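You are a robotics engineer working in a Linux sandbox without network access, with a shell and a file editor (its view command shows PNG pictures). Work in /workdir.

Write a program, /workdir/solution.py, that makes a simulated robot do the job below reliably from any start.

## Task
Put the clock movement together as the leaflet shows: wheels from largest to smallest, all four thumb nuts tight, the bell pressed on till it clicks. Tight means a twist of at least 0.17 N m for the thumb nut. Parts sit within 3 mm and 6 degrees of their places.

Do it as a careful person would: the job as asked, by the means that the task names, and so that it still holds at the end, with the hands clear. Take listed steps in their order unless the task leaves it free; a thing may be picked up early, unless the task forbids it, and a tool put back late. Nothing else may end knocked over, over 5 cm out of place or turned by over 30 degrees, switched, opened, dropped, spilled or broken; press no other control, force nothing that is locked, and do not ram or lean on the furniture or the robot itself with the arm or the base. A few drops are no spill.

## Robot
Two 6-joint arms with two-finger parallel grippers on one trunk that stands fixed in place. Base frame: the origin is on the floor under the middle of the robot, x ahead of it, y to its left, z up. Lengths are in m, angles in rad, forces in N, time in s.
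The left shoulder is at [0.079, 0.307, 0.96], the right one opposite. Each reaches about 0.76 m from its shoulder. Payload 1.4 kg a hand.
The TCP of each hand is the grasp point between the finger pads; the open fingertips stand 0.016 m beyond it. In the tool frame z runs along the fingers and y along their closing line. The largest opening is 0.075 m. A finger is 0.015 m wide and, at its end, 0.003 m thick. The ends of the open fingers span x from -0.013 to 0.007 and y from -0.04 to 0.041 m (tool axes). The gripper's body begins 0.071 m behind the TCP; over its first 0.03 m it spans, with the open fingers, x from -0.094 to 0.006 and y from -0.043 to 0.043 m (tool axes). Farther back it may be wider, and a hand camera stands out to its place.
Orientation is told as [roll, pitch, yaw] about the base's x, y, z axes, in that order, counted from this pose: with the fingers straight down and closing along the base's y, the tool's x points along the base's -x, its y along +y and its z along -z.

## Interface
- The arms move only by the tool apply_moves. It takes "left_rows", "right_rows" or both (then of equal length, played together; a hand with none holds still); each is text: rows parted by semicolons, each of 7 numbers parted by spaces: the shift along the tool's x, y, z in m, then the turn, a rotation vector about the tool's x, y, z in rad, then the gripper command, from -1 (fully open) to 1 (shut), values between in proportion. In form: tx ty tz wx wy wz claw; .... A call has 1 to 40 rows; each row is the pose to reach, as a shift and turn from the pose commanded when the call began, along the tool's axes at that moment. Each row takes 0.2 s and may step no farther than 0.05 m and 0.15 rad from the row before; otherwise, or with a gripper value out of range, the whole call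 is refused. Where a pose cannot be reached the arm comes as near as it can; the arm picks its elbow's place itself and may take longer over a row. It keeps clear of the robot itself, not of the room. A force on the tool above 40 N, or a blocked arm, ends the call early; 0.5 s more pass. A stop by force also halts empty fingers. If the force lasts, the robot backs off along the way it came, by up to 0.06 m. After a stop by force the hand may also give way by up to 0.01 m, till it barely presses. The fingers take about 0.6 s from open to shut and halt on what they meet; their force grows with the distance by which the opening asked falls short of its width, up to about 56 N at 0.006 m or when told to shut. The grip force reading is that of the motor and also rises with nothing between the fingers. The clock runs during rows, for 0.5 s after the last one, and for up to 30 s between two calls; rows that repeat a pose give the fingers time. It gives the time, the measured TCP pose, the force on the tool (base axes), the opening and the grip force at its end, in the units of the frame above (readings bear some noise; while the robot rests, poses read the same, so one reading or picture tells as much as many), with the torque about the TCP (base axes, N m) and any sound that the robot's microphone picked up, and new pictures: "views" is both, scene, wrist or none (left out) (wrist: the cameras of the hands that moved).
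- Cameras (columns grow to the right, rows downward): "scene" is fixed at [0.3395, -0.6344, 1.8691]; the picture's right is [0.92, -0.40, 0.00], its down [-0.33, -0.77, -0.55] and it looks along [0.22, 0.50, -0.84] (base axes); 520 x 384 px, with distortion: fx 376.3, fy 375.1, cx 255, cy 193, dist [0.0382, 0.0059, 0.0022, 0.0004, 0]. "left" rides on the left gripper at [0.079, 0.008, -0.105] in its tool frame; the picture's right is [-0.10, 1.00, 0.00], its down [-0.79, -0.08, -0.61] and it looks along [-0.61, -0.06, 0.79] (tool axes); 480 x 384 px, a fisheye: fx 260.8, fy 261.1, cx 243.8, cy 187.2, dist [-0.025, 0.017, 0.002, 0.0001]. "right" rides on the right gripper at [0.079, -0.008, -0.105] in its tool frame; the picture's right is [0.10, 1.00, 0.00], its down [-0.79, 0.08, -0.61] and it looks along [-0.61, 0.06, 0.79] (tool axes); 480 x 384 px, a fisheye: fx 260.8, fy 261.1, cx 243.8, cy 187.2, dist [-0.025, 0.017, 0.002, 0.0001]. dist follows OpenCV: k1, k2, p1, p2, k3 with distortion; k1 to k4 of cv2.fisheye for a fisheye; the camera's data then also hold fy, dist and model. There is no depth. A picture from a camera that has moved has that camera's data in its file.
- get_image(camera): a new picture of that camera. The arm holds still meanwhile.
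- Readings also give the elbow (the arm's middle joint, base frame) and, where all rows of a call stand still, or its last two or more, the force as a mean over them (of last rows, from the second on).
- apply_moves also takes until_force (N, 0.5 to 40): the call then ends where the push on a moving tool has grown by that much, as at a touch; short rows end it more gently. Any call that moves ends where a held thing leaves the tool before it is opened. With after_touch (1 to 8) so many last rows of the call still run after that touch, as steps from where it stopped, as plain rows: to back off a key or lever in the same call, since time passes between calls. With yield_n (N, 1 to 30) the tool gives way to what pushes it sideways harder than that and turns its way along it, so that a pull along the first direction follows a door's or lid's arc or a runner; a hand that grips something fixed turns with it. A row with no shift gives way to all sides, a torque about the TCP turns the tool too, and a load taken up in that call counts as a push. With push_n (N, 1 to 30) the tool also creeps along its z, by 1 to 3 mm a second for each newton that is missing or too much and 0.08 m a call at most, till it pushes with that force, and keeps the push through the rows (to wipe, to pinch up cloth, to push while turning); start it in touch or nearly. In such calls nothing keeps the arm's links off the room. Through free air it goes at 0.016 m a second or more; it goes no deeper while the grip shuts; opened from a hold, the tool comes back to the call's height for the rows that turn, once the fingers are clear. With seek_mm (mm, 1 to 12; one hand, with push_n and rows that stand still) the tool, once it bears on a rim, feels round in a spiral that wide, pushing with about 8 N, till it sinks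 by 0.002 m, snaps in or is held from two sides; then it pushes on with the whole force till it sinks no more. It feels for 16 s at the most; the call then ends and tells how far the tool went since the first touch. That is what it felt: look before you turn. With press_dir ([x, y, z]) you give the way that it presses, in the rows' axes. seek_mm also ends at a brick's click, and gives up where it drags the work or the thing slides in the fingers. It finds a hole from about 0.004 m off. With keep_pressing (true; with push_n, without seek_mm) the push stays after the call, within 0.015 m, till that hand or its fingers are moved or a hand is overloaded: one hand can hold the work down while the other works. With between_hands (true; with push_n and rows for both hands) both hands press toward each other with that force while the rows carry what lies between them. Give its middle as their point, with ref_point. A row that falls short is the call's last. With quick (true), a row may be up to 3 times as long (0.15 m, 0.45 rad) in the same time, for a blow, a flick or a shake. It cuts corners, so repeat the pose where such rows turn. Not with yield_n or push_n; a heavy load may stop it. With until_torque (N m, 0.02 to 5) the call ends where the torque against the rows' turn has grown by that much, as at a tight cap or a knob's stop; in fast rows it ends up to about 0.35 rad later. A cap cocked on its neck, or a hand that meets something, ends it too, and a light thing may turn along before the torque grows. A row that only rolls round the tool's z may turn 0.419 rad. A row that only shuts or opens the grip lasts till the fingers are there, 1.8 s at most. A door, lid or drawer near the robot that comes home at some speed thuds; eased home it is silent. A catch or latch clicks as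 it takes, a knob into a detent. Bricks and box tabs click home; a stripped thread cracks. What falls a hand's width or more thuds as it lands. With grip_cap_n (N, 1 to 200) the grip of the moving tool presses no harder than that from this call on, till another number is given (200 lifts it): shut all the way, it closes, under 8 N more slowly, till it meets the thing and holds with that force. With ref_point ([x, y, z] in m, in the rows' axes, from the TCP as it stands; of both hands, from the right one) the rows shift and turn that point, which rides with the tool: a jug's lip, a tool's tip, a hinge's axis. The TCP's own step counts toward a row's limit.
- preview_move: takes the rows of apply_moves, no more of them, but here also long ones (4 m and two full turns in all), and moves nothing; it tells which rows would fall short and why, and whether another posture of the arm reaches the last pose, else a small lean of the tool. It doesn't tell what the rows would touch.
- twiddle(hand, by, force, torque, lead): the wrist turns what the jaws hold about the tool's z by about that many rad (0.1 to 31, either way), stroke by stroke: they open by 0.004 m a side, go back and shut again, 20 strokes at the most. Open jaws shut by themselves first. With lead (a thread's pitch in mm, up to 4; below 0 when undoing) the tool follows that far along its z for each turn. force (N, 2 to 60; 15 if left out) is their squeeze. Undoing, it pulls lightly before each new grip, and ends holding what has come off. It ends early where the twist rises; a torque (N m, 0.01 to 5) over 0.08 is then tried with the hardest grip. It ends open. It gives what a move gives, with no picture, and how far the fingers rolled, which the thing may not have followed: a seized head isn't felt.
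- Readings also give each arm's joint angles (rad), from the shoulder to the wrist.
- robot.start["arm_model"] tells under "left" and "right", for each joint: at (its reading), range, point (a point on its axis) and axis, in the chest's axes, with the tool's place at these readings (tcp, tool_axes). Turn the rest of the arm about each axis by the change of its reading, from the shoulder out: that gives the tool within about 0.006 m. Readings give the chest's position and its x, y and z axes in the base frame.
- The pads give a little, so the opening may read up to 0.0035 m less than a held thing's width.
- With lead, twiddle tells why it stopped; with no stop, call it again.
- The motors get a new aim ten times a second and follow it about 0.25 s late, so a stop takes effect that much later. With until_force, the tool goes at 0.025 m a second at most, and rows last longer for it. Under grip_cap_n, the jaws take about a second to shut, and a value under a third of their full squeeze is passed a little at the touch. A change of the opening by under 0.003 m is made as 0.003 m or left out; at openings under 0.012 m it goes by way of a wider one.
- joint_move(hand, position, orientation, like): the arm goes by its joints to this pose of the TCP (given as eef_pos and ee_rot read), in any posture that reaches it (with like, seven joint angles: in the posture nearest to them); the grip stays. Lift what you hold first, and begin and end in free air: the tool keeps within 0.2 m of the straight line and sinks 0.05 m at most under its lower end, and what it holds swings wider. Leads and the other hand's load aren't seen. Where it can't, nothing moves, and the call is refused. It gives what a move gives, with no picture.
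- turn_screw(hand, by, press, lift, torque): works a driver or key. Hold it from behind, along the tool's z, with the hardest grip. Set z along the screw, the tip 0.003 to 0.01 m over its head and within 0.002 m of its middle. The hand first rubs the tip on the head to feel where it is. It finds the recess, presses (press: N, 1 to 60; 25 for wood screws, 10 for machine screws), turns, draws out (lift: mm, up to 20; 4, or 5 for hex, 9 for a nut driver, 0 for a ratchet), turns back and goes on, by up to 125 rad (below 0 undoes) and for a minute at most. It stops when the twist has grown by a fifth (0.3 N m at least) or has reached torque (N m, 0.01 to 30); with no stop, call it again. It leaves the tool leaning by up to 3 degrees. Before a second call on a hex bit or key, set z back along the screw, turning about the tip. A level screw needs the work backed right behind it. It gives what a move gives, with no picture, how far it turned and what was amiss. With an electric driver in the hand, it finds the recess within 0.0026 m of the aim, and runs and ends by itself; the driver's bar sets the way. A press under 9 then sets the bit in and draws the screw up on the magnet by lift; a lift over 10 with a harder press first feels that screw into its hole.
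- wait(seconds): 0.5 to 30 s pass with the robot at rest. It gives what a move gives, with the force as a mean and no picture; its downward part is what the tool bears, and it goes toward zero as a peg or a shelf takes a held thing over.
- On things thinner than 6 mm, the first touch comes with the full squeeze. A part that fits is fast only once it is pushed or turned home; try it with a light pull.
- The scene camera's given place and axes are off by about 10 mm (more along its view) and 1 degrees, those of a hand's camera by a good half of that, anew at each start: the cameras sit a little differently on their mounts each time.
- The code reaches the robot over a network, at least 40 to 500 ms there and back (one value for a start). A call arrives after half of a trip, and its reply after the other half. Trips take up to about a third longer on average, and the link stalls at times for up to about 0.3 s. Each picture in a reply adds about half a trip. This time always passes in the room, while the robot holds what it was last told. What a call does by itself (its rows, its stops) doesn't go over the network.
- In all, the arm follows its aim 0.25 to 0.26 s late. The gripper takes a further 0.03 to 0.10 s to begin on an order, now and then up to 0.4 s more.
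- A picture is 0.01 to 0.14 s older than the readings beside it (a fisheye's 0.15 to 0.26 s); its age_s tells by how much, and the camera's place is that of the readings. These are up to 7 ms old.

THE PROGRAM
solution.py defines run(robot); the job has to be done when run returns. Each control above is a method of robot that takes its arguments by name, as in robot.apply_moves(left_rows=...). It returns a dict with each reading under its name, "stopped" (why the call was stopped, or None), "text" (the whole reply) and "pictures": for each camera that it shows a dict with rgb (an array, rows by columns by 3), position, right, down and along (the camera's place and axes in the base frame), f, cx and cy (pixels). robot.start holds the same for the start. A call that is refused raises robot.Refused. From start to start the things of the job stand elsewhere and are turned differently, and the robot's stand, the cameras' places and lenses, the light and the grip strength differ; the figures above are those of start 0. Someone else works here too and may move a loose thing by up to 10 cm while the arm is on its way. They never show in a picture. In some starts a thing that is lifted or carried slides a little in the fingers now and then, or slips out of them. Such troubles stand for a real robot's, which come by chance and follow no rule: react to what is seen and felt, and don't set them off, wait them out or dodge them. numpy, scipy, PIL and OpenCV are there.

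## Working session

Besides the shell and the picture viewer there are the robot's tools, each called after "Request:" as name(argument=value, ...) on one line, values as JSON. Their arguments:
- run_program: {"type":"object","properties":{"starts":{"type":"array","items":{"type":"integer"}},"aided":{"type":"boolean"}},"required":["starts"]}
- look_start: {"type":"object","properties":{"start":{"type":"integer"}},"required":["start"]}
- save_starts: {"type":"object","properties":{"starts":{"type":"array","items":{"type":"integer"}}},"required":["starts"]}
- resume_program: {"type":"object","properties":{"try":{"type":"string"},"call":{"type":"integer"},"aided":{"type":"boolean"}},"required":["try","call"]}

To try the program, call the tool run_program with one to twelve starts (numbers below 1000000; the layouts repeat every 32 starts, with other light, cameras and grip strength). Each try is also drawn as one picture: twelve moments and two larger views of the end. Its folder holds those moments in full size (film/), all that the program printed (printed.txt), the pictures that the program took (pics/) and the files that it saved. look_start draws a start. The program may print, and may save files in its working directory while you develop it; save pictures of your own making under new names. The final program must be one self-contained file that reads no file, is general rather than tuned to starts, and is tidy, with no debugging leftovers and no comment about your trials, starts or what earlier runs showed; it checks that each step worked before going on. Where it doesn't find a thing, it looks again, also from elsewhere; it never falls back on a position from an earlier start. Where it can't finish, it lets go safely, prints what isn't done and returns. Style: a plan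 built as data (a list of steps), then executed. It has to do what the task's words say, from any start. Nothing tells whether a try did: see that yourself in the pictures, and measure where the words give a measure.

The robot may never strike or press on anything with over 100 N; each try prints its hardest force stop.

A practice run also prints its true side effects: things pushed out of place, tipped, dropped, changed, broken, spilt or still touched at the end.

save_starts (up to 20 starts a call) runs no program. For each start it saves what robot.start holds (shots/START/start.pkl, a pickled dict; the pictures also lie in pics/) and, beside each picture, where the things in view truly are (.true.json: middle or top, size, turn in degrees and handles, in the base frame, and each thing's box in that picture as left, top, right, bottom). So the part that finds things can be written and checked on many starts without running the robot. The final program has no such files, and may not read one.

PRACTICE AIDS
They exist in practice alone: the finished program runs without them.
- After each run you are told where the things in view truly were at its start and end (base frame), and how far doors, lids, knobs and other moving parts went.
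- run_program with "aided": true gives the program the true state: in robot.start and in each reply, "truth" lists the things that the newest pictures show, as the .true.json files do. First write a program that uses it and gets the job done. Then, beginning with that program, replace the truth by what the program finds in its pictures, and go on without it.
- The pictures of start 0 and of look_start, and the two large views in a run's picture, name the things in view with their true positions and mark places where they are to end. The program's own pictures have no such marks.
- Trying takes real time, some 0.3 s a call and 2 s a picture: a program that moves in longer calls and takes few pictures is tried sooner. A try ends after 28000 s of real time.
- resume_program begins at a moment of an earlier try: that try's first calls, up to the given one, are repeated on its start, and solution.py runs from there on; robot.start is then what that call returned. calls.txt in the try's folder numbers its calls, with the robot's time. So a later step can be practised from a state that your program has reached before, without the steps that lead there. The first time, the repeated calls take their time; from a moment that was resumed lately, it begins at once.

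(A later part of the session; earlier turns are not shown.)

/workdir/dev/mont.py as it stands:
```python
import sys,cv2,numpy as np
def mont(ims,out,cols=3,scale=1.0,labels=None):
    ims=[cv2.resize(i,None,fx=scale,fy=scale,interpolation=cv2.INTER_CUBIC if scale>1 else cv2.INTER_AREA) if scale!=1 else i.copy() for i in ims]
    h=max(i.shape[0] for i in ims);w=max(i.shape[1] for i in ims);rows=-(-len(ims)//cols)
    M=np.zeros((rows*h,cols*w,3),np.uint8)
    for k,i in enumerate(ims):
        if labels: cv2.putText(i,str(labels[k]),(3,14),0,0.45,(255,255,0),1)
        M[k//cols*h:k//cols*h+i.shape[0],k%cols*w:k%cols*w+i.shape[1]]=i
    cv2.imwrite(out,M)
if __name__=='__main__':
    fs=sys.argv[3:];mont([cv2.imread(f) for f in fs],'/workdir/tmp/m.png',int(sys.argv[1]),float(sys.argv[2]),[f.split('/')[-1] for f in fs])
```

```bash
cd /workdir; cat src/30_vision.py src/40_belief.py src/45_sight.py
```

```text
# ---------------------------------------------------------------- fitting shapes to pictures

@dataclass
class Fit:
    """Where a shape lies in a camera's frame, and what its edges alone tell about a further step from there."""
    pose: np.ndarray
    information: np.ndarray
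    pull: np.ndarray
    score: float
    shown: float
    detail: dict = field(default_factory=dict)
    good: bool = False


class Picture:
    EDGE = 0.03

    def __init__(self, data):
        self.focal, self.centre = np.array([data['f'], data['fy']]), np.array([data['cx'], data['cy']])
        self.bend = np.array(data['dist'])
        self.rgb = np.asarray(data['rgb'], np.float32)
        self.size = np.array(self.rgb.shape[1::-1])
        level = np.median(self.rgb[10:160].mean(2))
        self.colours = np.log(cv2.GaussianBlur(self.rgb, (0, 0), 0.6) + 0.2 * level + 3)
        self.blind = np.zeros(self.rgb.shape[:2], np.uint8)
        self.slopes = {}

    def pixels(self, points):
        radius = np.hypot(points[..., 0], points[..., 1]) + 1e-12
        angle = np.arctan2(radius, points[..., 2])
        scale = angle * np.polyval([*self.bend[::-1], 1], angle * angle) / radius
        return points[..., :2] * scale[..., None] * self.focal + self.centre

    def cover(self, points):
        """Marks the hull of these points as hidden."""
        hull = cv2.convexHull(self.pixels(points).clip(-2000, 2000).round().astype(np.int32))
        cv2.fillConvexPoly(self.blind, hull, 1)
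        cv2.polylines(self.blind, [hull], True, 1, 4)

    def shows(self, pixels):
        inside = ((pixels > 3) & (pixels < self.size - 4)).all(-1)
        at = (pixels * inside[..., None]).round().astype(int)
        return inside & (self.blind[at[..., 1], at[..., 0]] == 0)

    def slope(self, blur):
        """The gradient of the colours, by rows, columns, direction and colour."""
        if blur not in self.slopes:
            soft = cv2.GaussianBlur(self.colours, (0, 0), blur)
            self.slopes[blur] = np.stack([cv2.Sobel(soft, cv2.CV_32F, *order) for order in ((1, 0), (0, 1))], 2) * (blur + 1) / 16
        return self.slopes[blur]

    @staticmethod
    def toned(rise, tones):
        signed = (rise * TONES[np.minimum(tones, ANY - 1)]).sum(-1)
        return np.where(tones == ANY, np.linalg.norm(rise, axis=-1) * 0.5, signed)

    def trace(self, shape, at, screens):
        """The shape's edges in the picture: where they are, how they run and how a step of the shape moves them."""
        eye = inverse(at)[:3, 3]
        points, along, inward, hidden = shape.seen_from(eye)
        seen = carried(at, points)
        for other, place in screens:
            local = inverse(place)
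            hidden |= other.hides(local[:3, 3], carried(local, seen))
        pixels = self.pixels(seen)
        moves = np.stack([(self.pixels(seen + 1e-5 * axis) - pixels) / 1e-5 for axis in at[:3, :3].T], -1)
        along = np.einsum('nij,nj->ni', moves, along)
        normal = unit(along[:, ::-1] * [1, -1])
        normal *= np.sign(np.einsum('ni,nij,nj->n', normal, moves, inward))[:, None]
        moves = np.concatenate([moves, np.cross(points[:, None], moves)], -1)
        weight = shape.weight * (~hidden & self.shows(pixels)) * np.minimum(1, np.linalg.norm(along, axis=1) / 2 + 0.3)
        return pixels, along, normal, moves, weight

    def edges_near(self, pixels, along, normal, tones, reach):
        """For each point the way along its normal to the best edge of its tone, and that edge's strength."""
        ways = np.arange(-reach - 1.5, reach + 1.6, 0.5)
        grid = (pixels[:, None, None] + np.linspace(-0.4, 0.4, 5)[:, None, None] * along[:, None, None]
                + ways[:, None] * normal[:, None, None]).reshape(-1, len(ways), 2).astype(np.float32)
        values = cv2.remap(self.colours, grid, None, cv2.INTER_CUBIC, borderMode=cv2.BORDER_REPLICATE)
        values = values.reshape(len(pixels), 5, len(ways), 3).mean(1)
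        rise, ways = self.toned(values[:, 4:] - values[:, :-4], tones[:, None]) / 2, ways[2:-2]
        before, here, after = rise[:, :-2], rise[:, 1:-1], rise[:, 2:]
        worth = np.where((here >= before) & (here > after), here, 0).clip(0) * np.exp(-(ways[1:-1] / reach) ** 2)
        best = (np.arange(len(pixels)), worth.argmax(1))
        fine = (before[best] - after[best]) / np.minimum(before[best] - 2 * here[best] + after[best], -1e-6) / 4
        return ways[1:-1][best[1]] + fine.clip(-0.25, 0.25), np.where(worth[best] > 0, here[best], 0)

    def guesses(self, shape, at, covariance, screens):
        """The steps, among many that the covariance allows, after which the shape lies best on edges."""
        pixels, _, normal, moves, weight = self.trace(shape, at, screens)
        use = np.flatnonzero(weight > 0)
        if len(use) < 6:
            return [np.zeros(6)]
        use = use[::max(1, len(use) // 70)]
        root = np.linalg.cholesky(covariance)
        across = np.einsum('ni,nij->nj', normal[use], moves[use]) @ root
        _, sizes, axes = np.linalg.svd(across / math.sqrt(len(use)), full_matrices=False)
        if sizes[0] < 0.7:
            return [np.zeros(6)]
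        blur = 1.0 if sizes[0] < 4 or shape.round else 2.0
        while True:
            ticks = [np.arange(-count, count + 1) * blur / size for size in sizes[:4] for count in [int(3 * size / blur)]]
            if np.prod([len(tick) for tick in ticks]) < 30000:
                break
            blur += 0.5
        tries = np.stack(np.meshgrid(*ticks), -1).reshape(-1, 4)
        tries = tries[(tries ** 2).sum(1) < 11]
        steps = tries @ axes[:4] @ root.T
        where = (pixels[use] + np.einsum('nij,kj->kni', moves[use], steps)).round().astype(int).clip(0, self.size - 1)
        rise = np.einsum('knic,ni->knc', self.slope(blur)[where[..., 1], where[..., 0]], normal[use].astype(np.float32))
        strength = self.toned(rise, shape.tone[use]).clip(0) * (self.blind[where[..., 1], where[..., 0]] == 0)
        scores = (strength / (strength + 1.5 * self.EDGE)) @ weight[use] / weight[use].sum() - 0.004 * (tries ** 2).sum(1)
        found = []
        while len(found) < 4 and scores.max() > (0.75 * found[0][0] if found else -1):
            best = scores.argmax()
            found.append((scores[best], steps[best]))
            scores[np.linalg.norm((tries - tries[best]) * sizes[:4], axis=1) < 2.5 * blur] = -2
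        return [step for _, step in found]

    def refine(self, shape, expected, covariance, step, screens, reaches):
        groups = np.eye(len(shape.edges))[shape.group]
        belief = np.diag(np.r_[np.zeros(6), np.full(len(shape.edges), 0.3 ** -2)])
        prior = np.linalg.inv(covariance)
        for reach in reaches:
            at = nudged(expected, step)
            pixels, along, normal, moves, weight = self.trace(shape, at, screens)
            way, strength = self.edges_near(pixels, along, normal, shape.tone, reach)
            sure = strength ** 2 / (strength ** 2 + self.EDGE ** 2)
            rows = np.hstack([np.einsum('ni,nij->nj', normal, moves), groups])
            miss = way
            for _ in range(3):
                trust = 2.5 * weight * sure / (1 + (miss / (reach / 3)) ** 2)
                information, pull = rows.T @ (rows * trust[:, None]) + belief, rows.T @ (trust * way)
                whole = information.copy()
                whole[:6, :6] += prior
                change = np.linalg.solve(whole, pull - np.r_[prior @ step, np.zeros(len(shape.edges))])
                miss = way - rows @ change
            step = step + change[:6]
        coupling = information[:6, 6:] @ np.linalg.inv(information[6:, 6:])
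        agrees = sure * np.exp(-(miss / 1.0) ** 2)
        return Fit(at, information[:6, :6] - coupling @ information[6:, :6], pull[:6] - coupling @ pull[6:],
                   (agrees @ weight) / (weight.sum() + 2), weight.sum() / shape.weight.sum(),
                   dict(pixels=pixels, normal=normal, moves=moves, weight=weight, way=way, trust=trust, agrees=agrees,
                        surprise=step @ prior @ step))

    def fit(self, shape, expected, covariance, screens=()):
        covariance = covariance + np.eye(6) * 1e-10
        reaches = (3, 2, 2) if shape.round else (6, 4, 3, 2, 2)
        fits = [self.refine(shape, expected, covariance, step, screens, reaches)
                for step in self.guesses(shape, expected, covariance, screens)]
        return max(fits, key=lambda fit: fit.score - 0.004 * fit.detail['surprise'])


# ---------------------------------------------------------------- what is known, and how well

class Unknown:
    """A pose, or six joint offsets, that the filter estimates."""

    def __init__(self, value, slot):
        self.value, self.slot = value, slot

    def moved(self, start, step):
        self.value = start + step if start.ndim == 1 else nudged(start, step)


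class Filter:
    def __init__(self):
        self.unknowns, self.covariance = [], np.zeros((0, 0))

    def add(self, value, sigma):
        size = len(self.covariance)
        self.unknowns.append(Unknown(value, slice(size, size + 6)))
        self.covariance = np.pad(self.covariance, (0, 6))
        self.loosen(self.unknowns[-1], sigma)
        return self.unknowns[-1]

    def loosen(self, unknown, sigma):
        self.covariance[unknown.slot, unknown.slot] += np.diag(sigma ** 2) if sigma.ndim == 1 else sigma

    def reset(self, unknown, value, sigma):
        unknown.value = value
        self.covariance[unknown.slot] = self.covariance[:, unknown.slot] = 0
        self.loosen(unknown, sigma)

    def linearise(self, predict, unknowns):
        expected, slopes = predict(), np.zeros((6, len(self.covariance)))
        for unknown in unknowns:
            value = unknown.value
            for k, step in enumerate(np.eye(6) * 1e-5):
                unknown.moved(value, step)
                slopes[:, unknown.slot.start + k] = step_between(expected, predict()) / 1e-5
            unknown.value = value
        return expected, slopes

    def expect(self, predict, unknowns):
        expected, slopes = self.linearise(predict, unknowns)
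        return expected, slopes @ self.covariance @ slopes.T

    def absorb(self, predict, unknowns, fit):
        starts, change = [unknown.value for unknown in self.unknowns], np.zeros(len(self.covariance))
        for _ in range(3):
            expected, slopes = self.linearise(predict, unknowns)
            shared = self.covariance @ slopes.T
            gain = shared @ np.linalg.inv(np.eye(6) + fit.information @ slopes @ shared)
            before, change = change, gain @ (fit.pull + fit.information @ (step_between(expected, fit.pose) + slopes @ change))
            for unknown, start in zip(self.unknowns, starts):
                unknown.moved(start, change[unknown.slot])
            if abs(change - before).max() < 0.005:
                break
        self.covariance -= gain @ fit.information @ shared.T
        self.covariance = (self.covariance + self.covariance.T) / 2


class Thing:
    """A part; its place is counted from what bears it: another thing, an arm, or (None) the base frame."""

    def __init__(self, belief, name, shape):
        self.belief, self.name, self.shape = belief, name, shape
        self.local, self.bearer, self.known = belief.add(np.eye(4), np.zeros(6)), None, False

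    def put(self, bearer, local, sigma):
        self.bearer, self.known = bearer, True
        self.belief.reset(self.local, local, sigma)

    @property
    def pose(self):
        return self.bearer.pose @ self.local.value if self.bearer else self.local.value

    @property
    def place(self):
        return self.pose[:3, 3]

    @property
    def unknowns(self):
        return [self.local] + (self.bearer.unknowns if self.bearer else [])


class Limb:
    """Where a tool and its camera truly are, given the joint readings."""
    PLAY = spread(0.9, 0.9, 0.25, 0.25)

    def __init__(self, belief, side, reply):
        self.belief, self.side = belief, side
        self.offsets = belief.add(np.zeros(6), np.array([1.2, 1.5, 1.5, 2.5, 2.5, 2.5]) * DEG)
        self.play = belief.add(np.eye(4), self.PLAY)
        self.read(reply)
        data = reply['pictures'][side]
        left, _, right = np.linalg.svd(np.array([data['right'], data['down'], data['along']]).T)
        self.mount = belief.add(inverse(tool_pose(side, self.joints)) @ pose(data['position'], left @ right), spread(4, 9, 0.5, 0.5))

    def read(self, reply):
        axes = Rotation.from_euler('xyz', reply[self.side + '_ee_rot']).as_matrix() @ DOWN
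        self.joints = joints_for(self.side, pose(reply[self.side + '_eef_pos'], axes))[0]
        self.opening = reply[self.side + '_opening']

    @property
    def pose(self):
        return tool_pose(self.side, self.joints + self.offsets.value) @ self.play.value

    @property
    def unknowns(self):
        return [self.offsets, self.play]

    @property
    def camera(self):
        return self.pose @ self.mount.value

    def fit_mount(self, data):
        """Finds the camera's place on the hand from the outline of the fingers."""
        question = (lambda: inverse(self.mount.value), [self.mount])
        fit = Picture(data).fit(fingers(self.opening), *self.belief.expect(*question))
        if fit.score > 0.55:
            self.belief.absorb(*question, fit)
        return fit.score > 0.55

    def picture(self, data):
        """A new picture, with the hand blanked out; the joints' play is found anew with each."""
        self.belief.reset(self.play, np.eye(4), self.PLAY)
        self.belief.loosen(self.offsets, np.full(6, 0.03 * DEG))
        picture, to_camera = Picture(data), inverse(self.mount.value)
        for side in (1, -1):
            for part in FINGER_PARTS:
                picture.cover(carried(to_camera, (part * MM + [0, self.opening / 2, 0]) * [1, side, 1]))
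        picture.blind[295:] = 1
        return picture

    def question(self, thing):
        """The thing's pose in this camera, and the unknowns on which it depends."""
        return lambda: inverse(self.camera) @ thing.pose, list(dict.fromkeys([self.mount, *self.unknowns, *thing.unknowns]))


class Look:
    """One picture of one hand, used to update what is known."""

    def __init__(self, limb, data, things):
        self.limb, self.belief, self.things = limb, limb.belief, things
        self.picture = limb.picture(data)
        self.fits = {}

    def screens(self, thing):
        """The other things that may stand between the camera and this one."""
        camera, far = self.limb.camera, np.linalg.norm(thing.place - self.limb.camera[:3, 3])
        return [(other.shape, inverse(camera) @ other.pose) for other in self.things
                if other is not thing and other.known and np.linalg.norm(other.place - camera[:3, 3]) < far + 0.1
                and np.linalg.norm(other.place - thing.place) < 0.25]

    def shown(self, thing):
        at = inverse(self.limb.camera) @ thing.pose
        if not thing.known or at[2, 3] < 0.02 or np.linalg.norm(at[:3, 3]) > (0.33 if thing.shape.round else 0.42):
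            return 0
        return self.picture.trace(thing.shape, at, self.screens(thing))[-1].sum() / thing.shape.weight.sum()

    def try_fit(self, thing, doubt=None):
        expected, covariance = self.belief.expect(*self.limb.question(thing))
        if doubt is not None:
            covariance = covariance + np.diag(doubt ** 2)
        fit = self.picture.fit(thing.shape, expected, covariance, self.screens(thing))
        vague = math.sqrt(covariance[0, 0] + covariance[1, 1]) > 4 * MM
        fit.good = fit.score > thing.shape.needs + 0.07 * vague and fit.shown > (0.5 if vague else 0.25)
        return fit

    def see(self, thing, doubt=None):
        """Finds the thing where it is expected or, failing that, within the doubt; tells whether it did."""
        if self.shown(thing) < 0.25:
            return False
        fit = self.try_fit(thing)
        if doubt is not None and fit.score < thing.shape.needs + 0.15:
            other = self.try_fit(thing, doubt)
            if other.good and other.score > fit.score + 0.06:
                fit = other
                self.belief.loosen(thing.local, doubt)
                if not thing.shape.round:
                    self.belief.loosen(self.limb.offsets, np.full(6, 0.5 * DEG))
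        self.fits[thing] = fit
        if fit.good:
            self.belief.absorb(*self.limb.question(thing), fit)
        return fit.good
```

```bash
cd /workdir; cat src/50_arm.py dev/xlib.py dev/x3.py; cat dev/build.sh dev/mk.sh; cat src/00*.py
```

```text
# ---------------------------------------------------------------- moving an arm

PINCH = np.array([-1.5, 0, 11.5]) * MM


def pinching(place, heading, tilt):
    """The tool pose that has the spot between the fingertips at this place."""
    return hand_pose(place, heading, tilt) @ pose(-PINCH)


def between(a, b, part):
    turn = Rotation.from_matrix(b[:3, :3] @ a[:3, :3].T).as_rotvec()
    return pose(a[:3, 3] + (b[:3, 3] - a[:3, 3]) * part, spin(turn * part) @ a[:3, :3])


def straight(a, b, stride=0.02):
    step = step_between(a, b)
    count = max(1, math.ceil(np.linalg.norm(step[:3]) / stride), math.ceil(np.linalg.norm(step[3:]) / 0.13))
    return [between(a, b, (k + 1) / count) for k in range(count)]


class Arm(Limb):
    """Moves are lists of joint angles as the robot reads them; tool poses are true ones."""
    TREMOR = np.array([11, 25, -25, 20, 20, 20]) / 1000
    WRIST_TREMOR = np.array([0, 0, 0, 17, 19, 17]) / 1000

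    def __init__(self, robot, belief, side):
        super().__init__(belief, side, robot.start)
        self.robot, self.claw, self.reply = robot, -1.0, robot.start
        self.aim, self.sag, self.sag_gain = self.joints, np.zeros(6), 1.0

    @property
    def force(self):
        return np.array(self.reply[self.side + '_contact_force'])

    def heading_to(self, place):
        return math.atan2(place[1] - SHOULDER[self.side][1], place[0] - SHOULDER[self.side][0])

    def pose_at(self, joints):
        return tool_pose(self.side, joints + self.offsets.value) @ self.play.value

    def joints_at(self, tool):
        return joints_for(self.side, tool @ inverse(self.play.value))[0] - self.offsets.value

    def aim_at(self, tool):
        return self.joints_at(tool) + self.sag

    def room(self, tool):
        """By how much the pose is within reach, in rad of the joint that is nearest to its end."""
        joints, spare = joints_for(self.side, tool)
        joints = joints - self.offsets.value
        return min((joints - JOINT_LOW).min(), (JOINT_HIGH - joints).min(), joints[2] - 0.45, spare * 40)

    def set_opening(self, opening):
        self.claw = float(np.clip(1 - opening / 0.0375, -1, 1))

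    def send(self, aims, look=False, **options):
        """Plays the aims in as many calls as it takes; tells whether they ran to their end."""
        while aims:
            part, aims, start = aims[:40], aims[40:], tool_pose(self.side, self.aim)
            steps = [step_between(start, tool_pose(self.side, aim)) for aim in part]
            rows = ';'.join(' '.join(f'{value:.6f}' for value in (*step, self.claw)) for step in steps)
            views = 'wrist' if look and not aims else 'none'
            self.reply = self.robot.apply_moves(**{self.side + '_rows': rows}, views=views, **options)
            self.read(self.reply)
            self.aim = part[-1]
            if self.reply['stopped']:
                self.aim, self.sag_gain = self.joints, 1.0
                return False
        return True

    def sweep(self, start, end, stride=0.035):
        count = 1
        while True:
            aims = [start + (end - start) * k / count for k in range(count + 1)]
            tools = [tool_pose(self.side, aim) for aim in aims]
            steps = np.array([step_between(a, b) for a, b in zip(tools, tools[1:])])
            excess = max(np.linalg.norm(steps[:, :3], axis=1).max() / stride, np.linalg.norm(steps[:, 3:], axis=1).max() / 0.12)
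            if excess <= 1:
                return aims[1:]
            count = max(count + 1, int(count * excess))

    def through(self, tools, stride=0.035):
        """Aims that lead from the present one through these poses."""
        aims = [self.aim]
        for tool in tools:
            aims += self.sweep(aims[-1], self.aim_at(tool), stride)
        return aims[1:]

    def line(self, tool, stride=0.02):
        return self.through(straight(self.pose_at(self.aim - self.sag), tool, stride))

    def raised(self, tool, height):
        """The pose lifted to a height, and drawn toward the shoulder as far as the reach asks."""
        tool = shifted(tool, UP * max(0, height - tool[2, 3]))
        inward = unit((SHOULDER[self.side] - tool[:3, 3]) * [1, 1, 0])
        for _ in range(40):
            if joints_for(self.side, tool)[1] > 0.006:
                break
            tool = shifted(tool, inward * 0.003)
        return tool

    def route(self, tool, height):
        """Aims that go up to a height, across, and down to the pose."""
        return self.through([self.raised(self.pose, height), self.raised(tool, height), tool])

    @staticmethod
    def tremor(aim, size, count=8):
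        """A fading tremor frees the joints from their friction, so that they come to rest on their aim."""
        return [aim + size * (1 - k / count) * (-1) ** k for k in range(count + 1)]

    def settle(self, aims, look=True):
        done = self.send(aims + self.tremor(aims[-1], self.TREMOR), look)
        if done:
            self.sag = self.sag + self.sag_gain * (self.aim - self.joints - self.sag)
            self.sag_gain = max(0.35, self.sag_gain / 2)
        return done

    def trim(self, change, look=False):
        """Turns the wrist's joints by a little while friction holds the others."""
        aim = np.r_[self.aim[:3], (self.joints + self.sag + change)[3:]]
        return self.send(self.tremor(aim, self.WRIST_TREMOR, 6), look)

    def nod(self, angle, look=False):
        """Lowers the tool by the shoulder alone: on that arc the other joints' friction cannot lead it astray."""
        aims = self.sweep(self.aim, self.aim + [0, angle, 0, 0, 0, 0], 0.003)
        return self.send(aims + aims[-1:] * 2, look)


import pickle,time
np.set_printoptions(precision=2,suppress=True,linewidth=200)
class Log:
    def __init__(s,robot):
        s.r=robot;s.start=robot.start;s.Refused=robot.Refused;s.log=[('start',{},robot.start)];s.label=None;s.T=robot.start.get('truth',[])
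    def __getattr__(s,n):
        f=getattr(s.r,n)
        def g(**k):
            out=f(**k);s.log.append((n,dict(k,tag=(s.label,)),out))
            if out.get('truth'): s.T=out['truth']
            return out
        return g
    def save(s): pickle.dump(s.log,open('log.pkl','wb'))
SH={'clock back plate':BACK_PLATE,'clock front plate':FRONT_PLATE,'copper bell':BELL,'thumb nut':NUT,'blued pillar':PILLAR,'spring barrel':WHEELS[0],'large wheel':WHEELS[1],'middle wheel':WHEELS[2],'small wheel':WHEELS[3]}
LOGF=open('log.txt','w')
def say(*a): print(*a,file=LOGF,flush=True)
def slide(h,along=1.,across=.3,turn=1.5,side=.1,yaw=.01,ax=None):
    C=np.diag(spread(side,along,side,yaw)**2)
    y=ax;x=np.cross(y,UP)
    for v in (np.r_[x*across*MM,0,0,0],np.r_[np.cross(y,-UP*h),y]*turn*DEG): C=C+np.outer(v,v)
    return C
class X:
    def __init__(s,robot):
        s.r=r=Log(robot);s.B=B=Filter()
        for h in SHOULDER:
            if h not in r.start.get('pictures',{}): r.start.setdefault('pictures',{})[h]=r.get_image(camera=h)['pictures'][h]
        s.arms={h:Arm(r,B,h) for h in SHOULDER};s.L,s.R=s.arms['left'],s.arms['right'];s.things=[];s.n=0;s.fits={}
        for A in (s.L,s.R):
            say('mount',A.fit_mount(r.start['pictures'][A.side]));A.held=None;s.home(A,True)
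        TT=[t for t in r.get_image(camera='scene')['truth']+r.start.get('truth',[]) if t['name'] in SH]
        for t in TT:
            if not any(th.name==t['name'] and np.linalg.norm(th.place[:2]-t['centre'][:2])<.01 for th in s.things):
                th=Thing(B,t['name'],SH[t['name']]);th.put(None,upright(*t['centre'][:2],t['foot_top_z'][0],t['yaw']*DEG),spread(2,.3,.1,.001 if th.shape.round else 1));s.things.append(th)
        P=[p for p in s.get('blued pillar') if p.place[2]<.775];s.plate=s.get('clock back plate')[0]
        if len(P)==4:
            s.tray=tr=Thing(B,'tray',TRAY);c=np.mean([p.place for p in P],0);tr.put(None,upright(c[0],c[1],BENCH,yaw_of(P[0].pose))@pose((.001,.0376,0)),spread(2,.2,.1,1));s.things.append(tr)
    def get(s,n): return [t for t in s.things if t.name==n]
    def home(s,A,jm=False):
        sg=1 if A.side=='left' else -1;T=hand_pose((.25,.45*sg,.98),.6*sg,.1)
        if jm:
            A.read(s.r.joint_move(hand=A.side,position=list(T[:3,3]),orientation=list(Rotation.from_matrix(T[:3,:3]@DOWN).as_euler('xyz'))));A.aim=joints_for(A.side,T)[0]
        else: A.send(A.route(T,.95))
    def clearance(s,tool,opening,skip=()):
        P=carried(tool,hand_points(opening));d=P[:,2].min()-BENCH+.003
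        for t in s.things:
            if t not in skip and not isinstance(t.bearer,Arm) and np.linalg.norm(t.place-tool[:3,3])<.3: d=min(d,t.shape.distance(carried(inverse(t.pose),P)).min())
        return d
    def best(s,A,p,ups,tilt,opening,skip,hds=None):
        out=[]
        for hd in (A.heading_to(p)+np.arange(-90,91,15)*DEG if hds is None else hds):
            rm=min(A.room(pinching(p+UP*u,hd,tilt)) for u in ups)
            if rm>.07:
                c=s.clearance(pinching(p,hd,tilt),opening,skip);out.append((min(c/MM,7)-abs(wrapped(hd-A.heading_to(p)))*1.5,hd,c))
        return max(out) if out else None
    def choose(s,A,th,h,goal,top,width):
        C=[]
        for t in np.arange(8,50,3)*DEG:
            a=s.best(A,th.place+UP*h,(0,.04),t,width+.02,[th]);b=a and s.best(A,goal+UP*h,(0,top+.016),t,width+.009,[th])
            if b: C.append((a[0]+b[0]-t/DEG*.15,t,a[1],b[1],a[2],b[2]))
            if len(C)>3: break
        return max(C) if C else None
    def look(s,A,first=(),doubt=None,absorb=True):
        if A.side not in A.reply.get('pictures',{}): A.reply['pictures']=s.r.get_image(camera=A.side)['pictures']
        lk=Look(A,A.reply['pictures'][A.side],s.things);s.n=len(s.r.log)-1
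        for th in sorted(s.things,key=lambda t:(t.shape.round,t not in first,-lk.shown(t))):
            if th is A.held:
                f=lk.fits[th]=lk.try_fit(th);C=slide(th.h,2,.5,3,.3,.01 if th.shape.round else 2,th.local.value[1,:3]);E,C0=s.B.expect(*A.question(th));g=lk.picture.fit(th.shape,E,C0+C,lk.screens(th));d=step_between(E,g.pose)
                say('  held %.2f %.2f'%(f.score,g.score),'foot',th.pose[:3,:3]@d[:3]/MM,'turn',d[3:]@th.local.value[1,:3]/DEG)
                if absorb=='all' or g.score>f.score+.1:
                    if absorb!='all': say('  MOVED IN HAND')
                    s.B.loosen(th.local,C if absorb!='all' else C/4);s.B.absorb(*A.question(th),g)
            else: lk.see(th,doubt if th in first and doubt is not None else (None if th.shape.round else spread(6,3,1.5,3)))
        say('  look',s.n,' '.join(f'{t.name[0]}{t.name.split()[-1][0]}{t.name[6:7]}:{f.score:.2f}' for t,f in lk.fits.items()),'play',step_between(np.eye(4),A.play.value)[:3]/MM)
        s.fits[s.n]=[f.detail for f in lk.fits.values()]
        return lk
    def settle(s,A,T,height=None,look=True):
        A.settle(A.route(T,height) if height else A.line(T),look);s.report(A,T,'settle')
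    def report(s,A,T,what):
        o=A.reply;extra={k:v for k,v in o.items() if not k.startswith(('left_','right_','left joints','right joints','chest','text','time','pictures','truth','stopped'))}
        say(what,len(s.r.log)-1,'err',(A.pose[:3,3]-T[:3,3])/MM,'lag',((A.aim-A.joints)*1000).round(),'F',o[A.side+'_contact_force'],'M',o[A.side+'_ft_torque'],'open',o[A.side+'_opening'],o[A.side+'_grasp_force'],(o['stopped'] or '')[:90],extra or '')
    def truth(s,name,near=None):
        L=[t for t in s.r.T if t['name']==name]
        if near is not None: L.sort(key=lambda t:np.linalg.norm(np.array(t['centre'])-near))
        return [(t['centre'],t['yaw'],t['tilt'],t['foot_top_z']) for t in L[:1]]
    def tilt(s,A,pts,dyaw=0,lo=5):
        for t in np.arange(lo,55)*DEG:
            if all(A.room(pinching(p,A.heading_to(p)+dyaw,t))>.06 for p in pts): return t
    def calibrate(s,A,things):
        for th in things:
            for dy,z in ((0,.17),(-.6,.13),(.6,.13)):
                p=th.place*[1,1,0]+UP*(z+BENCH+(.04 if th is s.plate else 0));t=s.tilt(A,[p],dy,10)
                if t is None or t>.7: continue
                h=A.heading_to(p)+dy;p=p-np.array([math.cos(h),math.sin(h),0])*(z*math.tan(t+.2)-.05);t=s.tilt(A,[p],dy,10)
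                s.settle(A,pinching(p,h,t),.93);s.look(A,[th])
        say('offsets',A.offsets.value/DEG)
    def pick(s,A,th,h,width,tilt,hd,cap=200):
        G=lambda up:pinching(th.place+UP*(h+up),hd,tilt);A.set_opening(width+.02)
        s.settle(A,G(.035),.93);s.look(A,[th],spread(4,.3,.1,.01))
        s.settle(A,G(.007));s.look(A,[th],spread(2,.3,.1,.01))
        for i in range(3):
            s.settle(A,G(0));s.look(A,[th]);e=(A.pose[:3,3]-G(0)[:3,3])/MM
            if np.hypot(*e[:2])<1.6 and abs(e[2])<2: break
        A.claw=1;A.send([A.aim]*6,True,grip_cap_n=cap);s.report(A,G(0),'grip')
        was=th.pose;loc=inverse(A.pose)@th.pose;say('in hand',carried(loc,UP*h)/MM,loc[:3,2])
        ax=unit(loc[:3,2]*[1,0,1]);x=unit(loc[:3,0]-ax*(loc[:3,0]@ax));Rm=np.c_[x,np.cross(ax,x),ax];p=carried(loc,UP*h)*[1,0,1]
        th.put(A,pose(p-ax*h,Rm),spread(.5,.5,.7,.01 if th.shape.round else 1));th.h=h;A.held=th;s.look(A,[th],absorb='all')
        A.sag_gain=1;A.send(A.line(shifted(A.pose,UP*.05),.008),True);s.report(A,A.pose,'lift')
        if A.opening<.003:
            A.held=None;th.put(None,was,spread(3,.3,.1,.01 if th.shape.round else 5));say('SLIPPED',s.truth(th.name,th.place));return s.pick(A,th,h,width,tilt,hd,cap)
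        s.look(A,[th],absorb='all');say('in hand',carried(th.local.value,UP*h)/MM,th.local.value[:3,2],'est',carried(th.pose,UP*th.shape.points[:,2].max()/2)/MM,s.truth(th.name,th.place))
    def holding(s,A,th,place,hd,yaw=None):
        loc=th.local.value;ax=loc[:3,2];T=hand_pose((0,0,0),hd,math.atan2(-ax[0],-ax[2]));v=T[:3,:3]@ax;T=pose(axes=spin(np.cross(v,UP)))@T
        if yaw is not None: T=upright(0,0,0,wrapped(yaw-yaw_of(T@loc),math.pi))@T
        return shifted(T,place-(T@loc)[:3,3])
    def landing(s,A,th,q,z):
        q=q.copy()
        for _ in range(3):
            P=A.pose_at(q)@th.local.value;r=np.linalg.norm(P[:2,3]-SHOULDER[A.side][:2])-.02;q[1]+=(P[2,3]-z)/r
        return A.pose_at(q)@th.local.value,q[1]
    def miss(s,A,th,q,goal):
        P=s.landing(A,th,q,goal[2,3])[0];return np.r_[P[:2,3]-goal[:2,3],0 if th.shape.round else wrapped(yaw_of(P)-yaw_of(goal),math.pi)*.07]
    def thread(s,A,th,seat,top,hd,offsets=((0,0),(0,0),(1.8,0),(-1.8,0),(0,1.5),(0,-1.5),(3.5,0),(-3.5,0)),catch=.003):
        Rh=spin(UP*hd);yaw=lambda:None if th.shape.round else yaw_of(seat())
        for n,off in enumerate(offsets):
            goal=lambda:shifted(seat(),UP*top+Rh@[off[0]*MM,off[1]*MM,0])
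            def hover():
                q=A.joints_at(s.holding(A,th,goal()[:3,3],hd,yaw()));q[1]=s.landing(A,th,q,goal()[2,3]+.010)[1];return A.pose_at(q)
            if n==0: s.settle(A,shifted(hover(),UP*.008),.95);s.look(A,[th])
            for i in range(4):
                s.settle(A,hover());s.look(A,[th]);e=s.miss(A,th,A.joints,goal());say('  miss',e/MM,'height',(th.place-goal()[:3,3])[2]/MM)
                if np.linalg.norm(e)<.003 and th.place[2]-goal()[2,3]>.004: break
            for k in range(2):
                if np.linalg.norm(e)<.0006: break
                for i in range(4):
                    J=np.array([(s.miss(A,th,A.joints+d,goal())-e)/1e-3 for d in np.eye(6)[3:]*1e-3]).T
                    d=-np.linalg.solve(J.T@J+np.diag([1e-5,1e-5,1e-2 if th.shape.round else 1e-5]),J.T@e);A.trim(np.r_[0,0,0,d]);e=s.miss(A,th,A.joints,goal());say('  trim',d*1000,'->',e/MM)
                    if np.linalg.norm(e)<.0005: break
                s.look(A,[th]);e=s.miss(A,th,A.joints,goal());say('  seen',e/MM)
            f0=A.force[2];q0=A.joints.copy();a0=A.aim.copy();need=s.landing(A,th,A.joints,goal()[2,3]-.001)[1]-A.joints[1];A.nod(need+.008);still=0
            for i in range(10):
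                dz=(th.place-goal()[:3,3])/MM;say('  nod',Rh.T@dz,'dq',((A.joints-q0)*1000).round(),'lag2 %.0f'%((A.aim-A.joints-A.sag)[1]*1000),'dF %.1f'%(A.force[2]-f0))
                if dz[2]<-catch/MM-2 or still>=3 or A.force[2]-f0>6: break
                A.nod(.006);still=still+1 if (th.place-goal()[:3,3])[2]/MM>dz[2]-.7 else 0
            s.look(A,[th]);dz=Rh.T@(th.place-shifted(seat(),UP*top)[:3,3])/MM;ok=dz[2]<-catch/MM
            say('TRY',th.name[:6],n,off,'aimed',Rh.T[:2,:2]@e[:2]/MM,'end',dz,'IN' if ok else 'OUT','dF %.1f'%(A.force[2]-f0),[t[2:] for t in s.truth(th.name,th.place)])
            if ok: break
            A.send(A.sweep(A.aim,a0-[0,.015,0,0,0,0]))
        else: return False
        A.send(A.line(s.holding(A,th,seat()[:3,3]-UP*.007,hd,yaw()),.004)+[],False)
        for i in range(4):
            s.report(A,s.holding(A,th,seat()[:3,3],hd,yaw()),'lower')
            if A.force[2]-f0>4: break
            A.send(A.line(shifted(A.pose_at(A.aim-A.sag),-UP*.004),.004)*2)
        s.look(A,[th]);say('DOWN',th.name[:6],Rh.T@(th.place-seat()[:3,3])/MM,s.truth(th.name,th.place))
        return True
    def let_go(s,A,th,bearer,local,width,up=.055):
        A.set_opening(width+.009);A.send([A.aim]*3);A.held=None;A.sag_gain=1;A.sag=A.sag*0
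        th.put(bearer,local,spread(.5,1,.5,.01 if th.shape.round else .5));s.B.loosen(s.plate.local,spread(.5,0,0,.3));s.report(A,A.pose,'open')
        A.send(A.line(A.raised(A.pose,A.pose[2,3]+up),.008),True);s.look(A,[th]);say('SEAT',th.name[:6],step_between(local,th.local.value)[:3]/MM,s.truth(th.name,th.place),s.truth('clock back plate'))
    def mount(s,A,th,h,width,at,top):
        local=pose(np.array(at)*MM);seat=lambda:s.plate.pose@local;c=s.choose(A,th,h,seat()[:3,3],top,width);say('=====',th.name,c and np.array(c)/[1,DEG,DEG,DEG,MM,MM])
        if c is None: return False
        s.pick(A,th,h,width,c[1],c[2])
        if not s.thread(A,th,seat,top,c[3]): return False
        s.let_go(A,th,s.plate,local,width);return True
    def save(s): s.r.save();pickle.dump(s.fits,open('fits.pkl','wb'))
def run(robot):
    x=X(robot);A=x.L
    try:
        x.calibrate(A,[x.plate,x.tray])
        for name,h,at in zip(['spring barrel','large wheel','middle wheel','small wheel'],[.0255,.028,.031,.035],PINS):
            if not x.mount(A,x.get(name)[0],h,.0142,(*at,PLATE_TOP),.0335): return
        for th,at in zip(x.get('blued pillar'),STUDS):
            if not x.mount(A,th,.031,.016,(*at,PLATE_TOP),.056): return
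        x.home(A)
    finally: x.save()
#!/bin/bash
cd /workdir/src; cat [0-9]*.py > ../dev/core.py
#!/bin/bash
cd /workdir/dev; ./build.sh; cat core.py xlib.py "$@" > ../solution.pycat: 'src/00*.py': No such file or directory
```

```bash
cd /workdir; ls runs | tail -8; ls runs/011_start12; cat dev/lay.py; cat dev/v1.py; sed -n 1,60p runs/011_start24/log.txt | cut -c1-260
```

```text
008_start31
009_start1
010_start12
010_start25
011_start12
011_start23
011_start24
011_start8
calls.txt
film
film.png
fits.pkl
log.pkl
log.txt
pics
printed.txt
solution.py
import pickle,json,glob
from core import *
def layout(i):
    T={}
    for f in glob.glob(f'/workdir/shots/{i}/pics/*.true.json'):
        d=json.load(open(f));d=d if isinstance(d,list) else d.get('things',d)
        for t in d:
            if 'size' in t: T[(t['name'],tuple(t['centre']))]=t
    return list(T.values())
if __name__=='__main__':
    W=270;M=np.full((4*300,8*W,3),255,np.uint8)
    for i in range(32):
        im=M[i//8*300:i//8*300+300,i%8*W:i%8*W+W];P=lambda x,y:(int((x-.22)*1000*.27*1.0+60),int((.52-y)*1000*.27))
        P=lambda x,y:(int((x-.1)*280+20),int((.5-y)*280))
        for s in SHOULDER.values():
            for r,c in ((.52,(200,230,200)),(.605,(200,200,240))): cv2.circle(im,P(*s[:2]),int(r*280),c,1)
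        for t in layout(i):
            c=np.array(t['centre'][:2]);h=np.array(t['size'][:2])/2;R=spin(UP*t['yaw']*DEG)[:2,:2];col={'clock back plate':(0,100,200),'clock front plate':(0,190,220),'plate rest':(150,150,150),'thumb nut':(0,0,0),'copper bell':(0,0,255),'blued pillar':(255,0,0)}.get(t['name'],(0,150,0))
            cv2.polylines(im,[np.array([P(*(c+R@(h*k))) for k in ([1,1],[1,-1],[-1,-1],[-1,1])])],True,col,1)
        cv2.putText(im,str(i),(3,14),0,.5,(0,0,0),1);cv2.rectangle(im,(0,0),(W-1,299),(0,0,0),1)
    cv2.imwrite('../tmp/m.png',M)
import pickle,sys,cv2,numpy as np
from mont import mont
run=sys.argv[1];L=pickle.load(open(f'../runs/{run}/log.pkl','rb'));F=pickle.load(open(f'../runs/{run}/fits.pkl','rb'))
z=float(sys.argv[2]);box=list(map(int,sys.argv[3].split(',')));cols=int(sys.argv[4]);ims=[];lb=[]
for a in sys.argv[5:]:
    raw=a.endswith('r');i=int(a.rstrip('r'));o=L[i][2];d=[v for k,v in o['pictures'].items() if k!='scene'][0]
    im=np.asarray(d['rgb'],np.float32)[...,::-1];im=(255*(im/max(120,np.percentile(im[box[1]:box[3],box[0]:box[2]],99.5))).clip(0,1)**.75).astype(np.uint8);im=cv2.resize(im,None,fx=z,fy=z,interpolation=cv2.INTER_CUBIC)
    if not raw:
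      for dd in F.get(i,[]):
        for uv,w,g in zip(dd['pixels'],dd['weight'],dd['agrees']):
            if w>0:
                p=((uv+.5)*z-.5)*8;cv2.circle(im,(int(p[0]),int(p[1])),9,(0,255,0) if g>.4 else (255,0,255),-1,cv2.LINE_AA,3)
    ims.append(im[int(box[1]*z):int(box[3]*z),int(box[0]*z):int(box[2]*z)]);lb.append(a)
mont(ims,'../tmp/m.png',cols,1,lb)
mount True
mount True
settle 4 err [ 3.31 -1.99 -1.16] lag [-1. -1. -3. 17.  1.  2.] F [-3.4, 2.6, -2.5] M [-0.08, -0.07, 0.01] open 0.075 0.1  
  look 4 cpb:0.78 play [-0.06  0.2  -0.01]
settle 5 err [ 0.41 -0.67  1.15] lag [-1.  4. -8. 23. -1.  0.] F [-3.0, 2.7, -1.9] M [-0.09, -0.09, -0.03] open 0.075 0.1  
  look 5 cpb:0.62 cpf:0.63 play [-0.14 -0.08 -0.14]
settle 6 err [-4.32  2.65  0.96] lag [-0. -1.  3. -6. -4. -3.] F [-0.7, 1.6, -1.7] M [-0.02, 0.02, -0.02] open 0.075 0.2  
  look 6 cpb:0.71 cpf:0.75 tt:0.83 sww:0.49 play [-0.65 -0.17  0.  ]
settle 7 err [-2.81 -0.12 -1.46] lag [ 2. -4. -3.  2.  0.  4.] F [-1.6, 0.2, -0.9] M [-0.01, -0.02, 0.03] open 0.075 0.0  
  look 7 tt:0.91 lww:0.84 sb :0.67 mw :0.76 bpp:0.87 bpp:0.79 bpp:0.79 bpp:0.80 play [-0.52 -0.76 -0.18]
settle 8 err [-1.47  1.33  0.83] lag [-3. -2.  2. -4.  1.  2.] F [0.3, 1.0, 0.6] M [0.0, 0.02, 0.01] open 0.075 0.0  
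  look 8 tt:0.90 lww:0.72 sb :0.72 mw :0.72 sww:0.68 bpp:0.80 bpp:0.83 bpp:0.81 play [-0.33 -0.08 -0.44]
settle 9 err [-0.59 -0.09 -0.18] lag [-1. -2. -2.  2. -1.  1.] F [-0.7, 0.8, -0.5] M [0.04, -0.01, -0.01] open 0.075 0.1  
  look 9 tt:0.92 cpb:0.78 sb :0.77 mw :0.80 sww:0.68 lww:0.79 bpp:0.80 bpp:0.78 bpp:0.78 bpp:0.75 play [-0.   -1.44 -0.82]
offsets [ 1.42  3.44 -3.32  4.09  1.45  3.01]
===== spring barrel [ 11.45  17.    -3.54 -39.59  19.27   9.94]
settle 10 err [-1.17 -0.51 -0.6 ] lag [ 2. -2. -4.  2.  3.  2.] F [0.8, -0.6, 0.2] M [-0.02, 0.02, 0.02] open 0.0342 0.1  
  look 10 tt:0.89 cpb:0.74 sb :0.83 lww:0.85 mw :0.77 sww:0.74 bpp:0.78 bpp:0.87 bpp:0.79 bpp:0.70 play [-0.67 -2.84 -0.62]
settle 11 err [-0.76  0.6  -1.12] lag [-2. -3. -5.  5. -1. -2.] F [1.3, -0.5, -1.0] M [0.02, -0.05, 0.01] open 0.0342 0.1  
  look 11 tt:0.89 cpb:0.74 sb :0.76 lww:0.74 mw :0.73 sww:0.81 bpp:0.70 bpp:0.77 bpp:0.83 bpp:0.84 play [-0.75 -2.08 -0.91]
settle 12 err [-1.18  0.56 -0.55] lag [-2. -3. -5.  2.  0. -0.] F [-1.2, -0.9, -0.7] M [0.04, -0.05, 0.03] open 0.0342 0.1  
  look 12 tt:0.90 cpb:0.74 sb :0.71 lww:0.72 mw :0.68 sww:0.79 bpp:0.73 bpp:0.80 bpp:0.74 bpp:0.84 play [-0.8  -1.59 -1.39]
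grip 13 err [-0.53  0.25  0.68] lag [-2. -2. -5.  3. -2. -0.] F [1.5, 0.0, -1.3] M [-0.02, 0.0, 0.0] open 0.0133 54.9  
in hand [-1.81 -0.17 12.3 ] [-0.29 -0.   -0.96]
  held 0.73 0.73 foot [-0.54 -0.22  0.38] turn 0.7212325596309271
  look 13 tt:0.90 cpb:0.74 sb :0.73 lww:0.72 mw :0.68 sww:0.75 bpp:0.71 bpp:0.76 bpp:0.82 bpp:0.83 play [-0.47 -1.15 -1.  ]
lift 14 err [0. 0. 0.] lag [ -3. -19. -19.  10.  -1.  -1.] F [-0.1, -0.4, -2.4] M [-0.04, -0.04, 0.03] open 0.0133 55.3  
  held 0.74 0.75 foot [ 0.05 -0.12  0.22] turn -0.4208532689349408
  look 14 tt:0.92 cpb:0.79 sb :0.74 lww:0.86 mw :0.80 sww:0.79 bpp:0.77 bpp:0.85 bpp:0.74 bpp:0.78 play [ 0.41 -1.19  1.75]
in hand [-1.74 -0.05 11.85] [-0.29  0.01 -0.96] est [385.86 280.1  825.93] [([0.387, 0.279, 0.827], -92.0, 2, [0.806, 0.848])]
settle 15 err [-2.86  1.77 -5.25] lag [ -0. -12.  -3.  -8.  -1.   2.] F [0.0, 0.9, -1.7] M [0.01, 0.01, 0.03] open 0.0133 54.9  
  held 0.55 0.56 foot [-0.13  0.32  0.37] turn -0.3988739526307085
  look 15 cpf:0.60 cpb:0.72 sb :0.55 play [ 0.84  2.22 -0.73]
settle 16 err [ 0.81  0.2  -2.69] lag [ -1. -19.  -1.  -5.  -0.  -1.] F [1.5, -1.2, -0.4] M [0.03, 0.02, 0.0] open 0.0133 55.0  
  held 0.59 0.59 foot [-0.06  0.24  0.41] turn -0.512652357438565
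  look 16 cpf:0.60 cpb:0.72 sb :0.59 tnn:0.78 play [ 1.06  1.69 -0.69]
  miss [0.9  0.59 0.  ] height 7.259785912143379
  trim [ 1.21  5.11 -0.  ] -> [-1.13  1.12  0.  ]
  trim [-5.89  0.67 -0.  ] -> [ 0.38 -0.75  0.  ]
  trim [ 2.87 -1.62  0.  ] -> [ 2.53 -0.87  0.  ]
  trim [ 9.33  4.73 -0.  ] -> [-3.54  2.74  0.  ]
  held 0.58 0.60 foot [-0.08  0.39  0.23] turn -0.35600259896279957
  look 21 cpf:0.61 cpb:0.71 sb :0.58 tnn:0.81 play [ 0.67  1.06 -0.46]
  seen [-3.46  2.37  0.  ]
  trim [-15.39  -1.95   0.  ] -> [-2.64  2.48  0.  ]
  trim [-13.37   1.09  -0.  ] -> [ 0.52 -0.28  0.  ]
  trim [ 2.16  0.59 -0.  ] -> [-1.58  0.23  0.  ]
  trim [-5.07 -4.12  0.  ] -> [0.24 0.87 0.  ]
  held 0.57 0.58 foot [0.01 0.2  0.23] turn -0.637649165889348
  look 26 cpf:0.60 cpb:0.73 sb :0.57 tnn:0.76 play [ 0.47  0.96 -0.6 ]
  seen [0.38 1.1  0.  ]
  nod [0.23 1.16 4.4 ] dq [ 2.  7. -7.  7.  5.  2.] lag2 14 dF 0.4
  nod [0.6  1.07 3.38] dq [ 1.  9. -8.  6.  3.  1.] lag2 17 dF 2.5
  nod [-0.66  1.06  1.44] dq [ 1. 10. -3.  4.  3.  1.] lag2 22 dF 1.4
  nod [-1.23  0.66 -0.83] dq [ 1. 14. -1.  3.  5.  1.] lag2 24 dF 0.3
  nod [ 0.38  0.45 -2.71] dq [ 1. 17.  1. -6.  6.  2.] lag2 27 dF 2.6
  nod [-0.17 -0.33 -4.19] dq [-1. 21. -2. -4.  5.  1.] lag2 29 dF 1.3
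  nod [ -0.34  -0.07 -11.6 ] dq [ -0.  41. -12.  -4.   5.   1.] lag2 15 dF 0.8
  held 0.48 0.45 foot [ 1.41 -1.14  0.4 ] turn -3.611028137453291
  look 34 cpf:0.55 cpb:0.72 sb :0.48 tnn:0.56 play [-0.21  0.45 -1.16]
```

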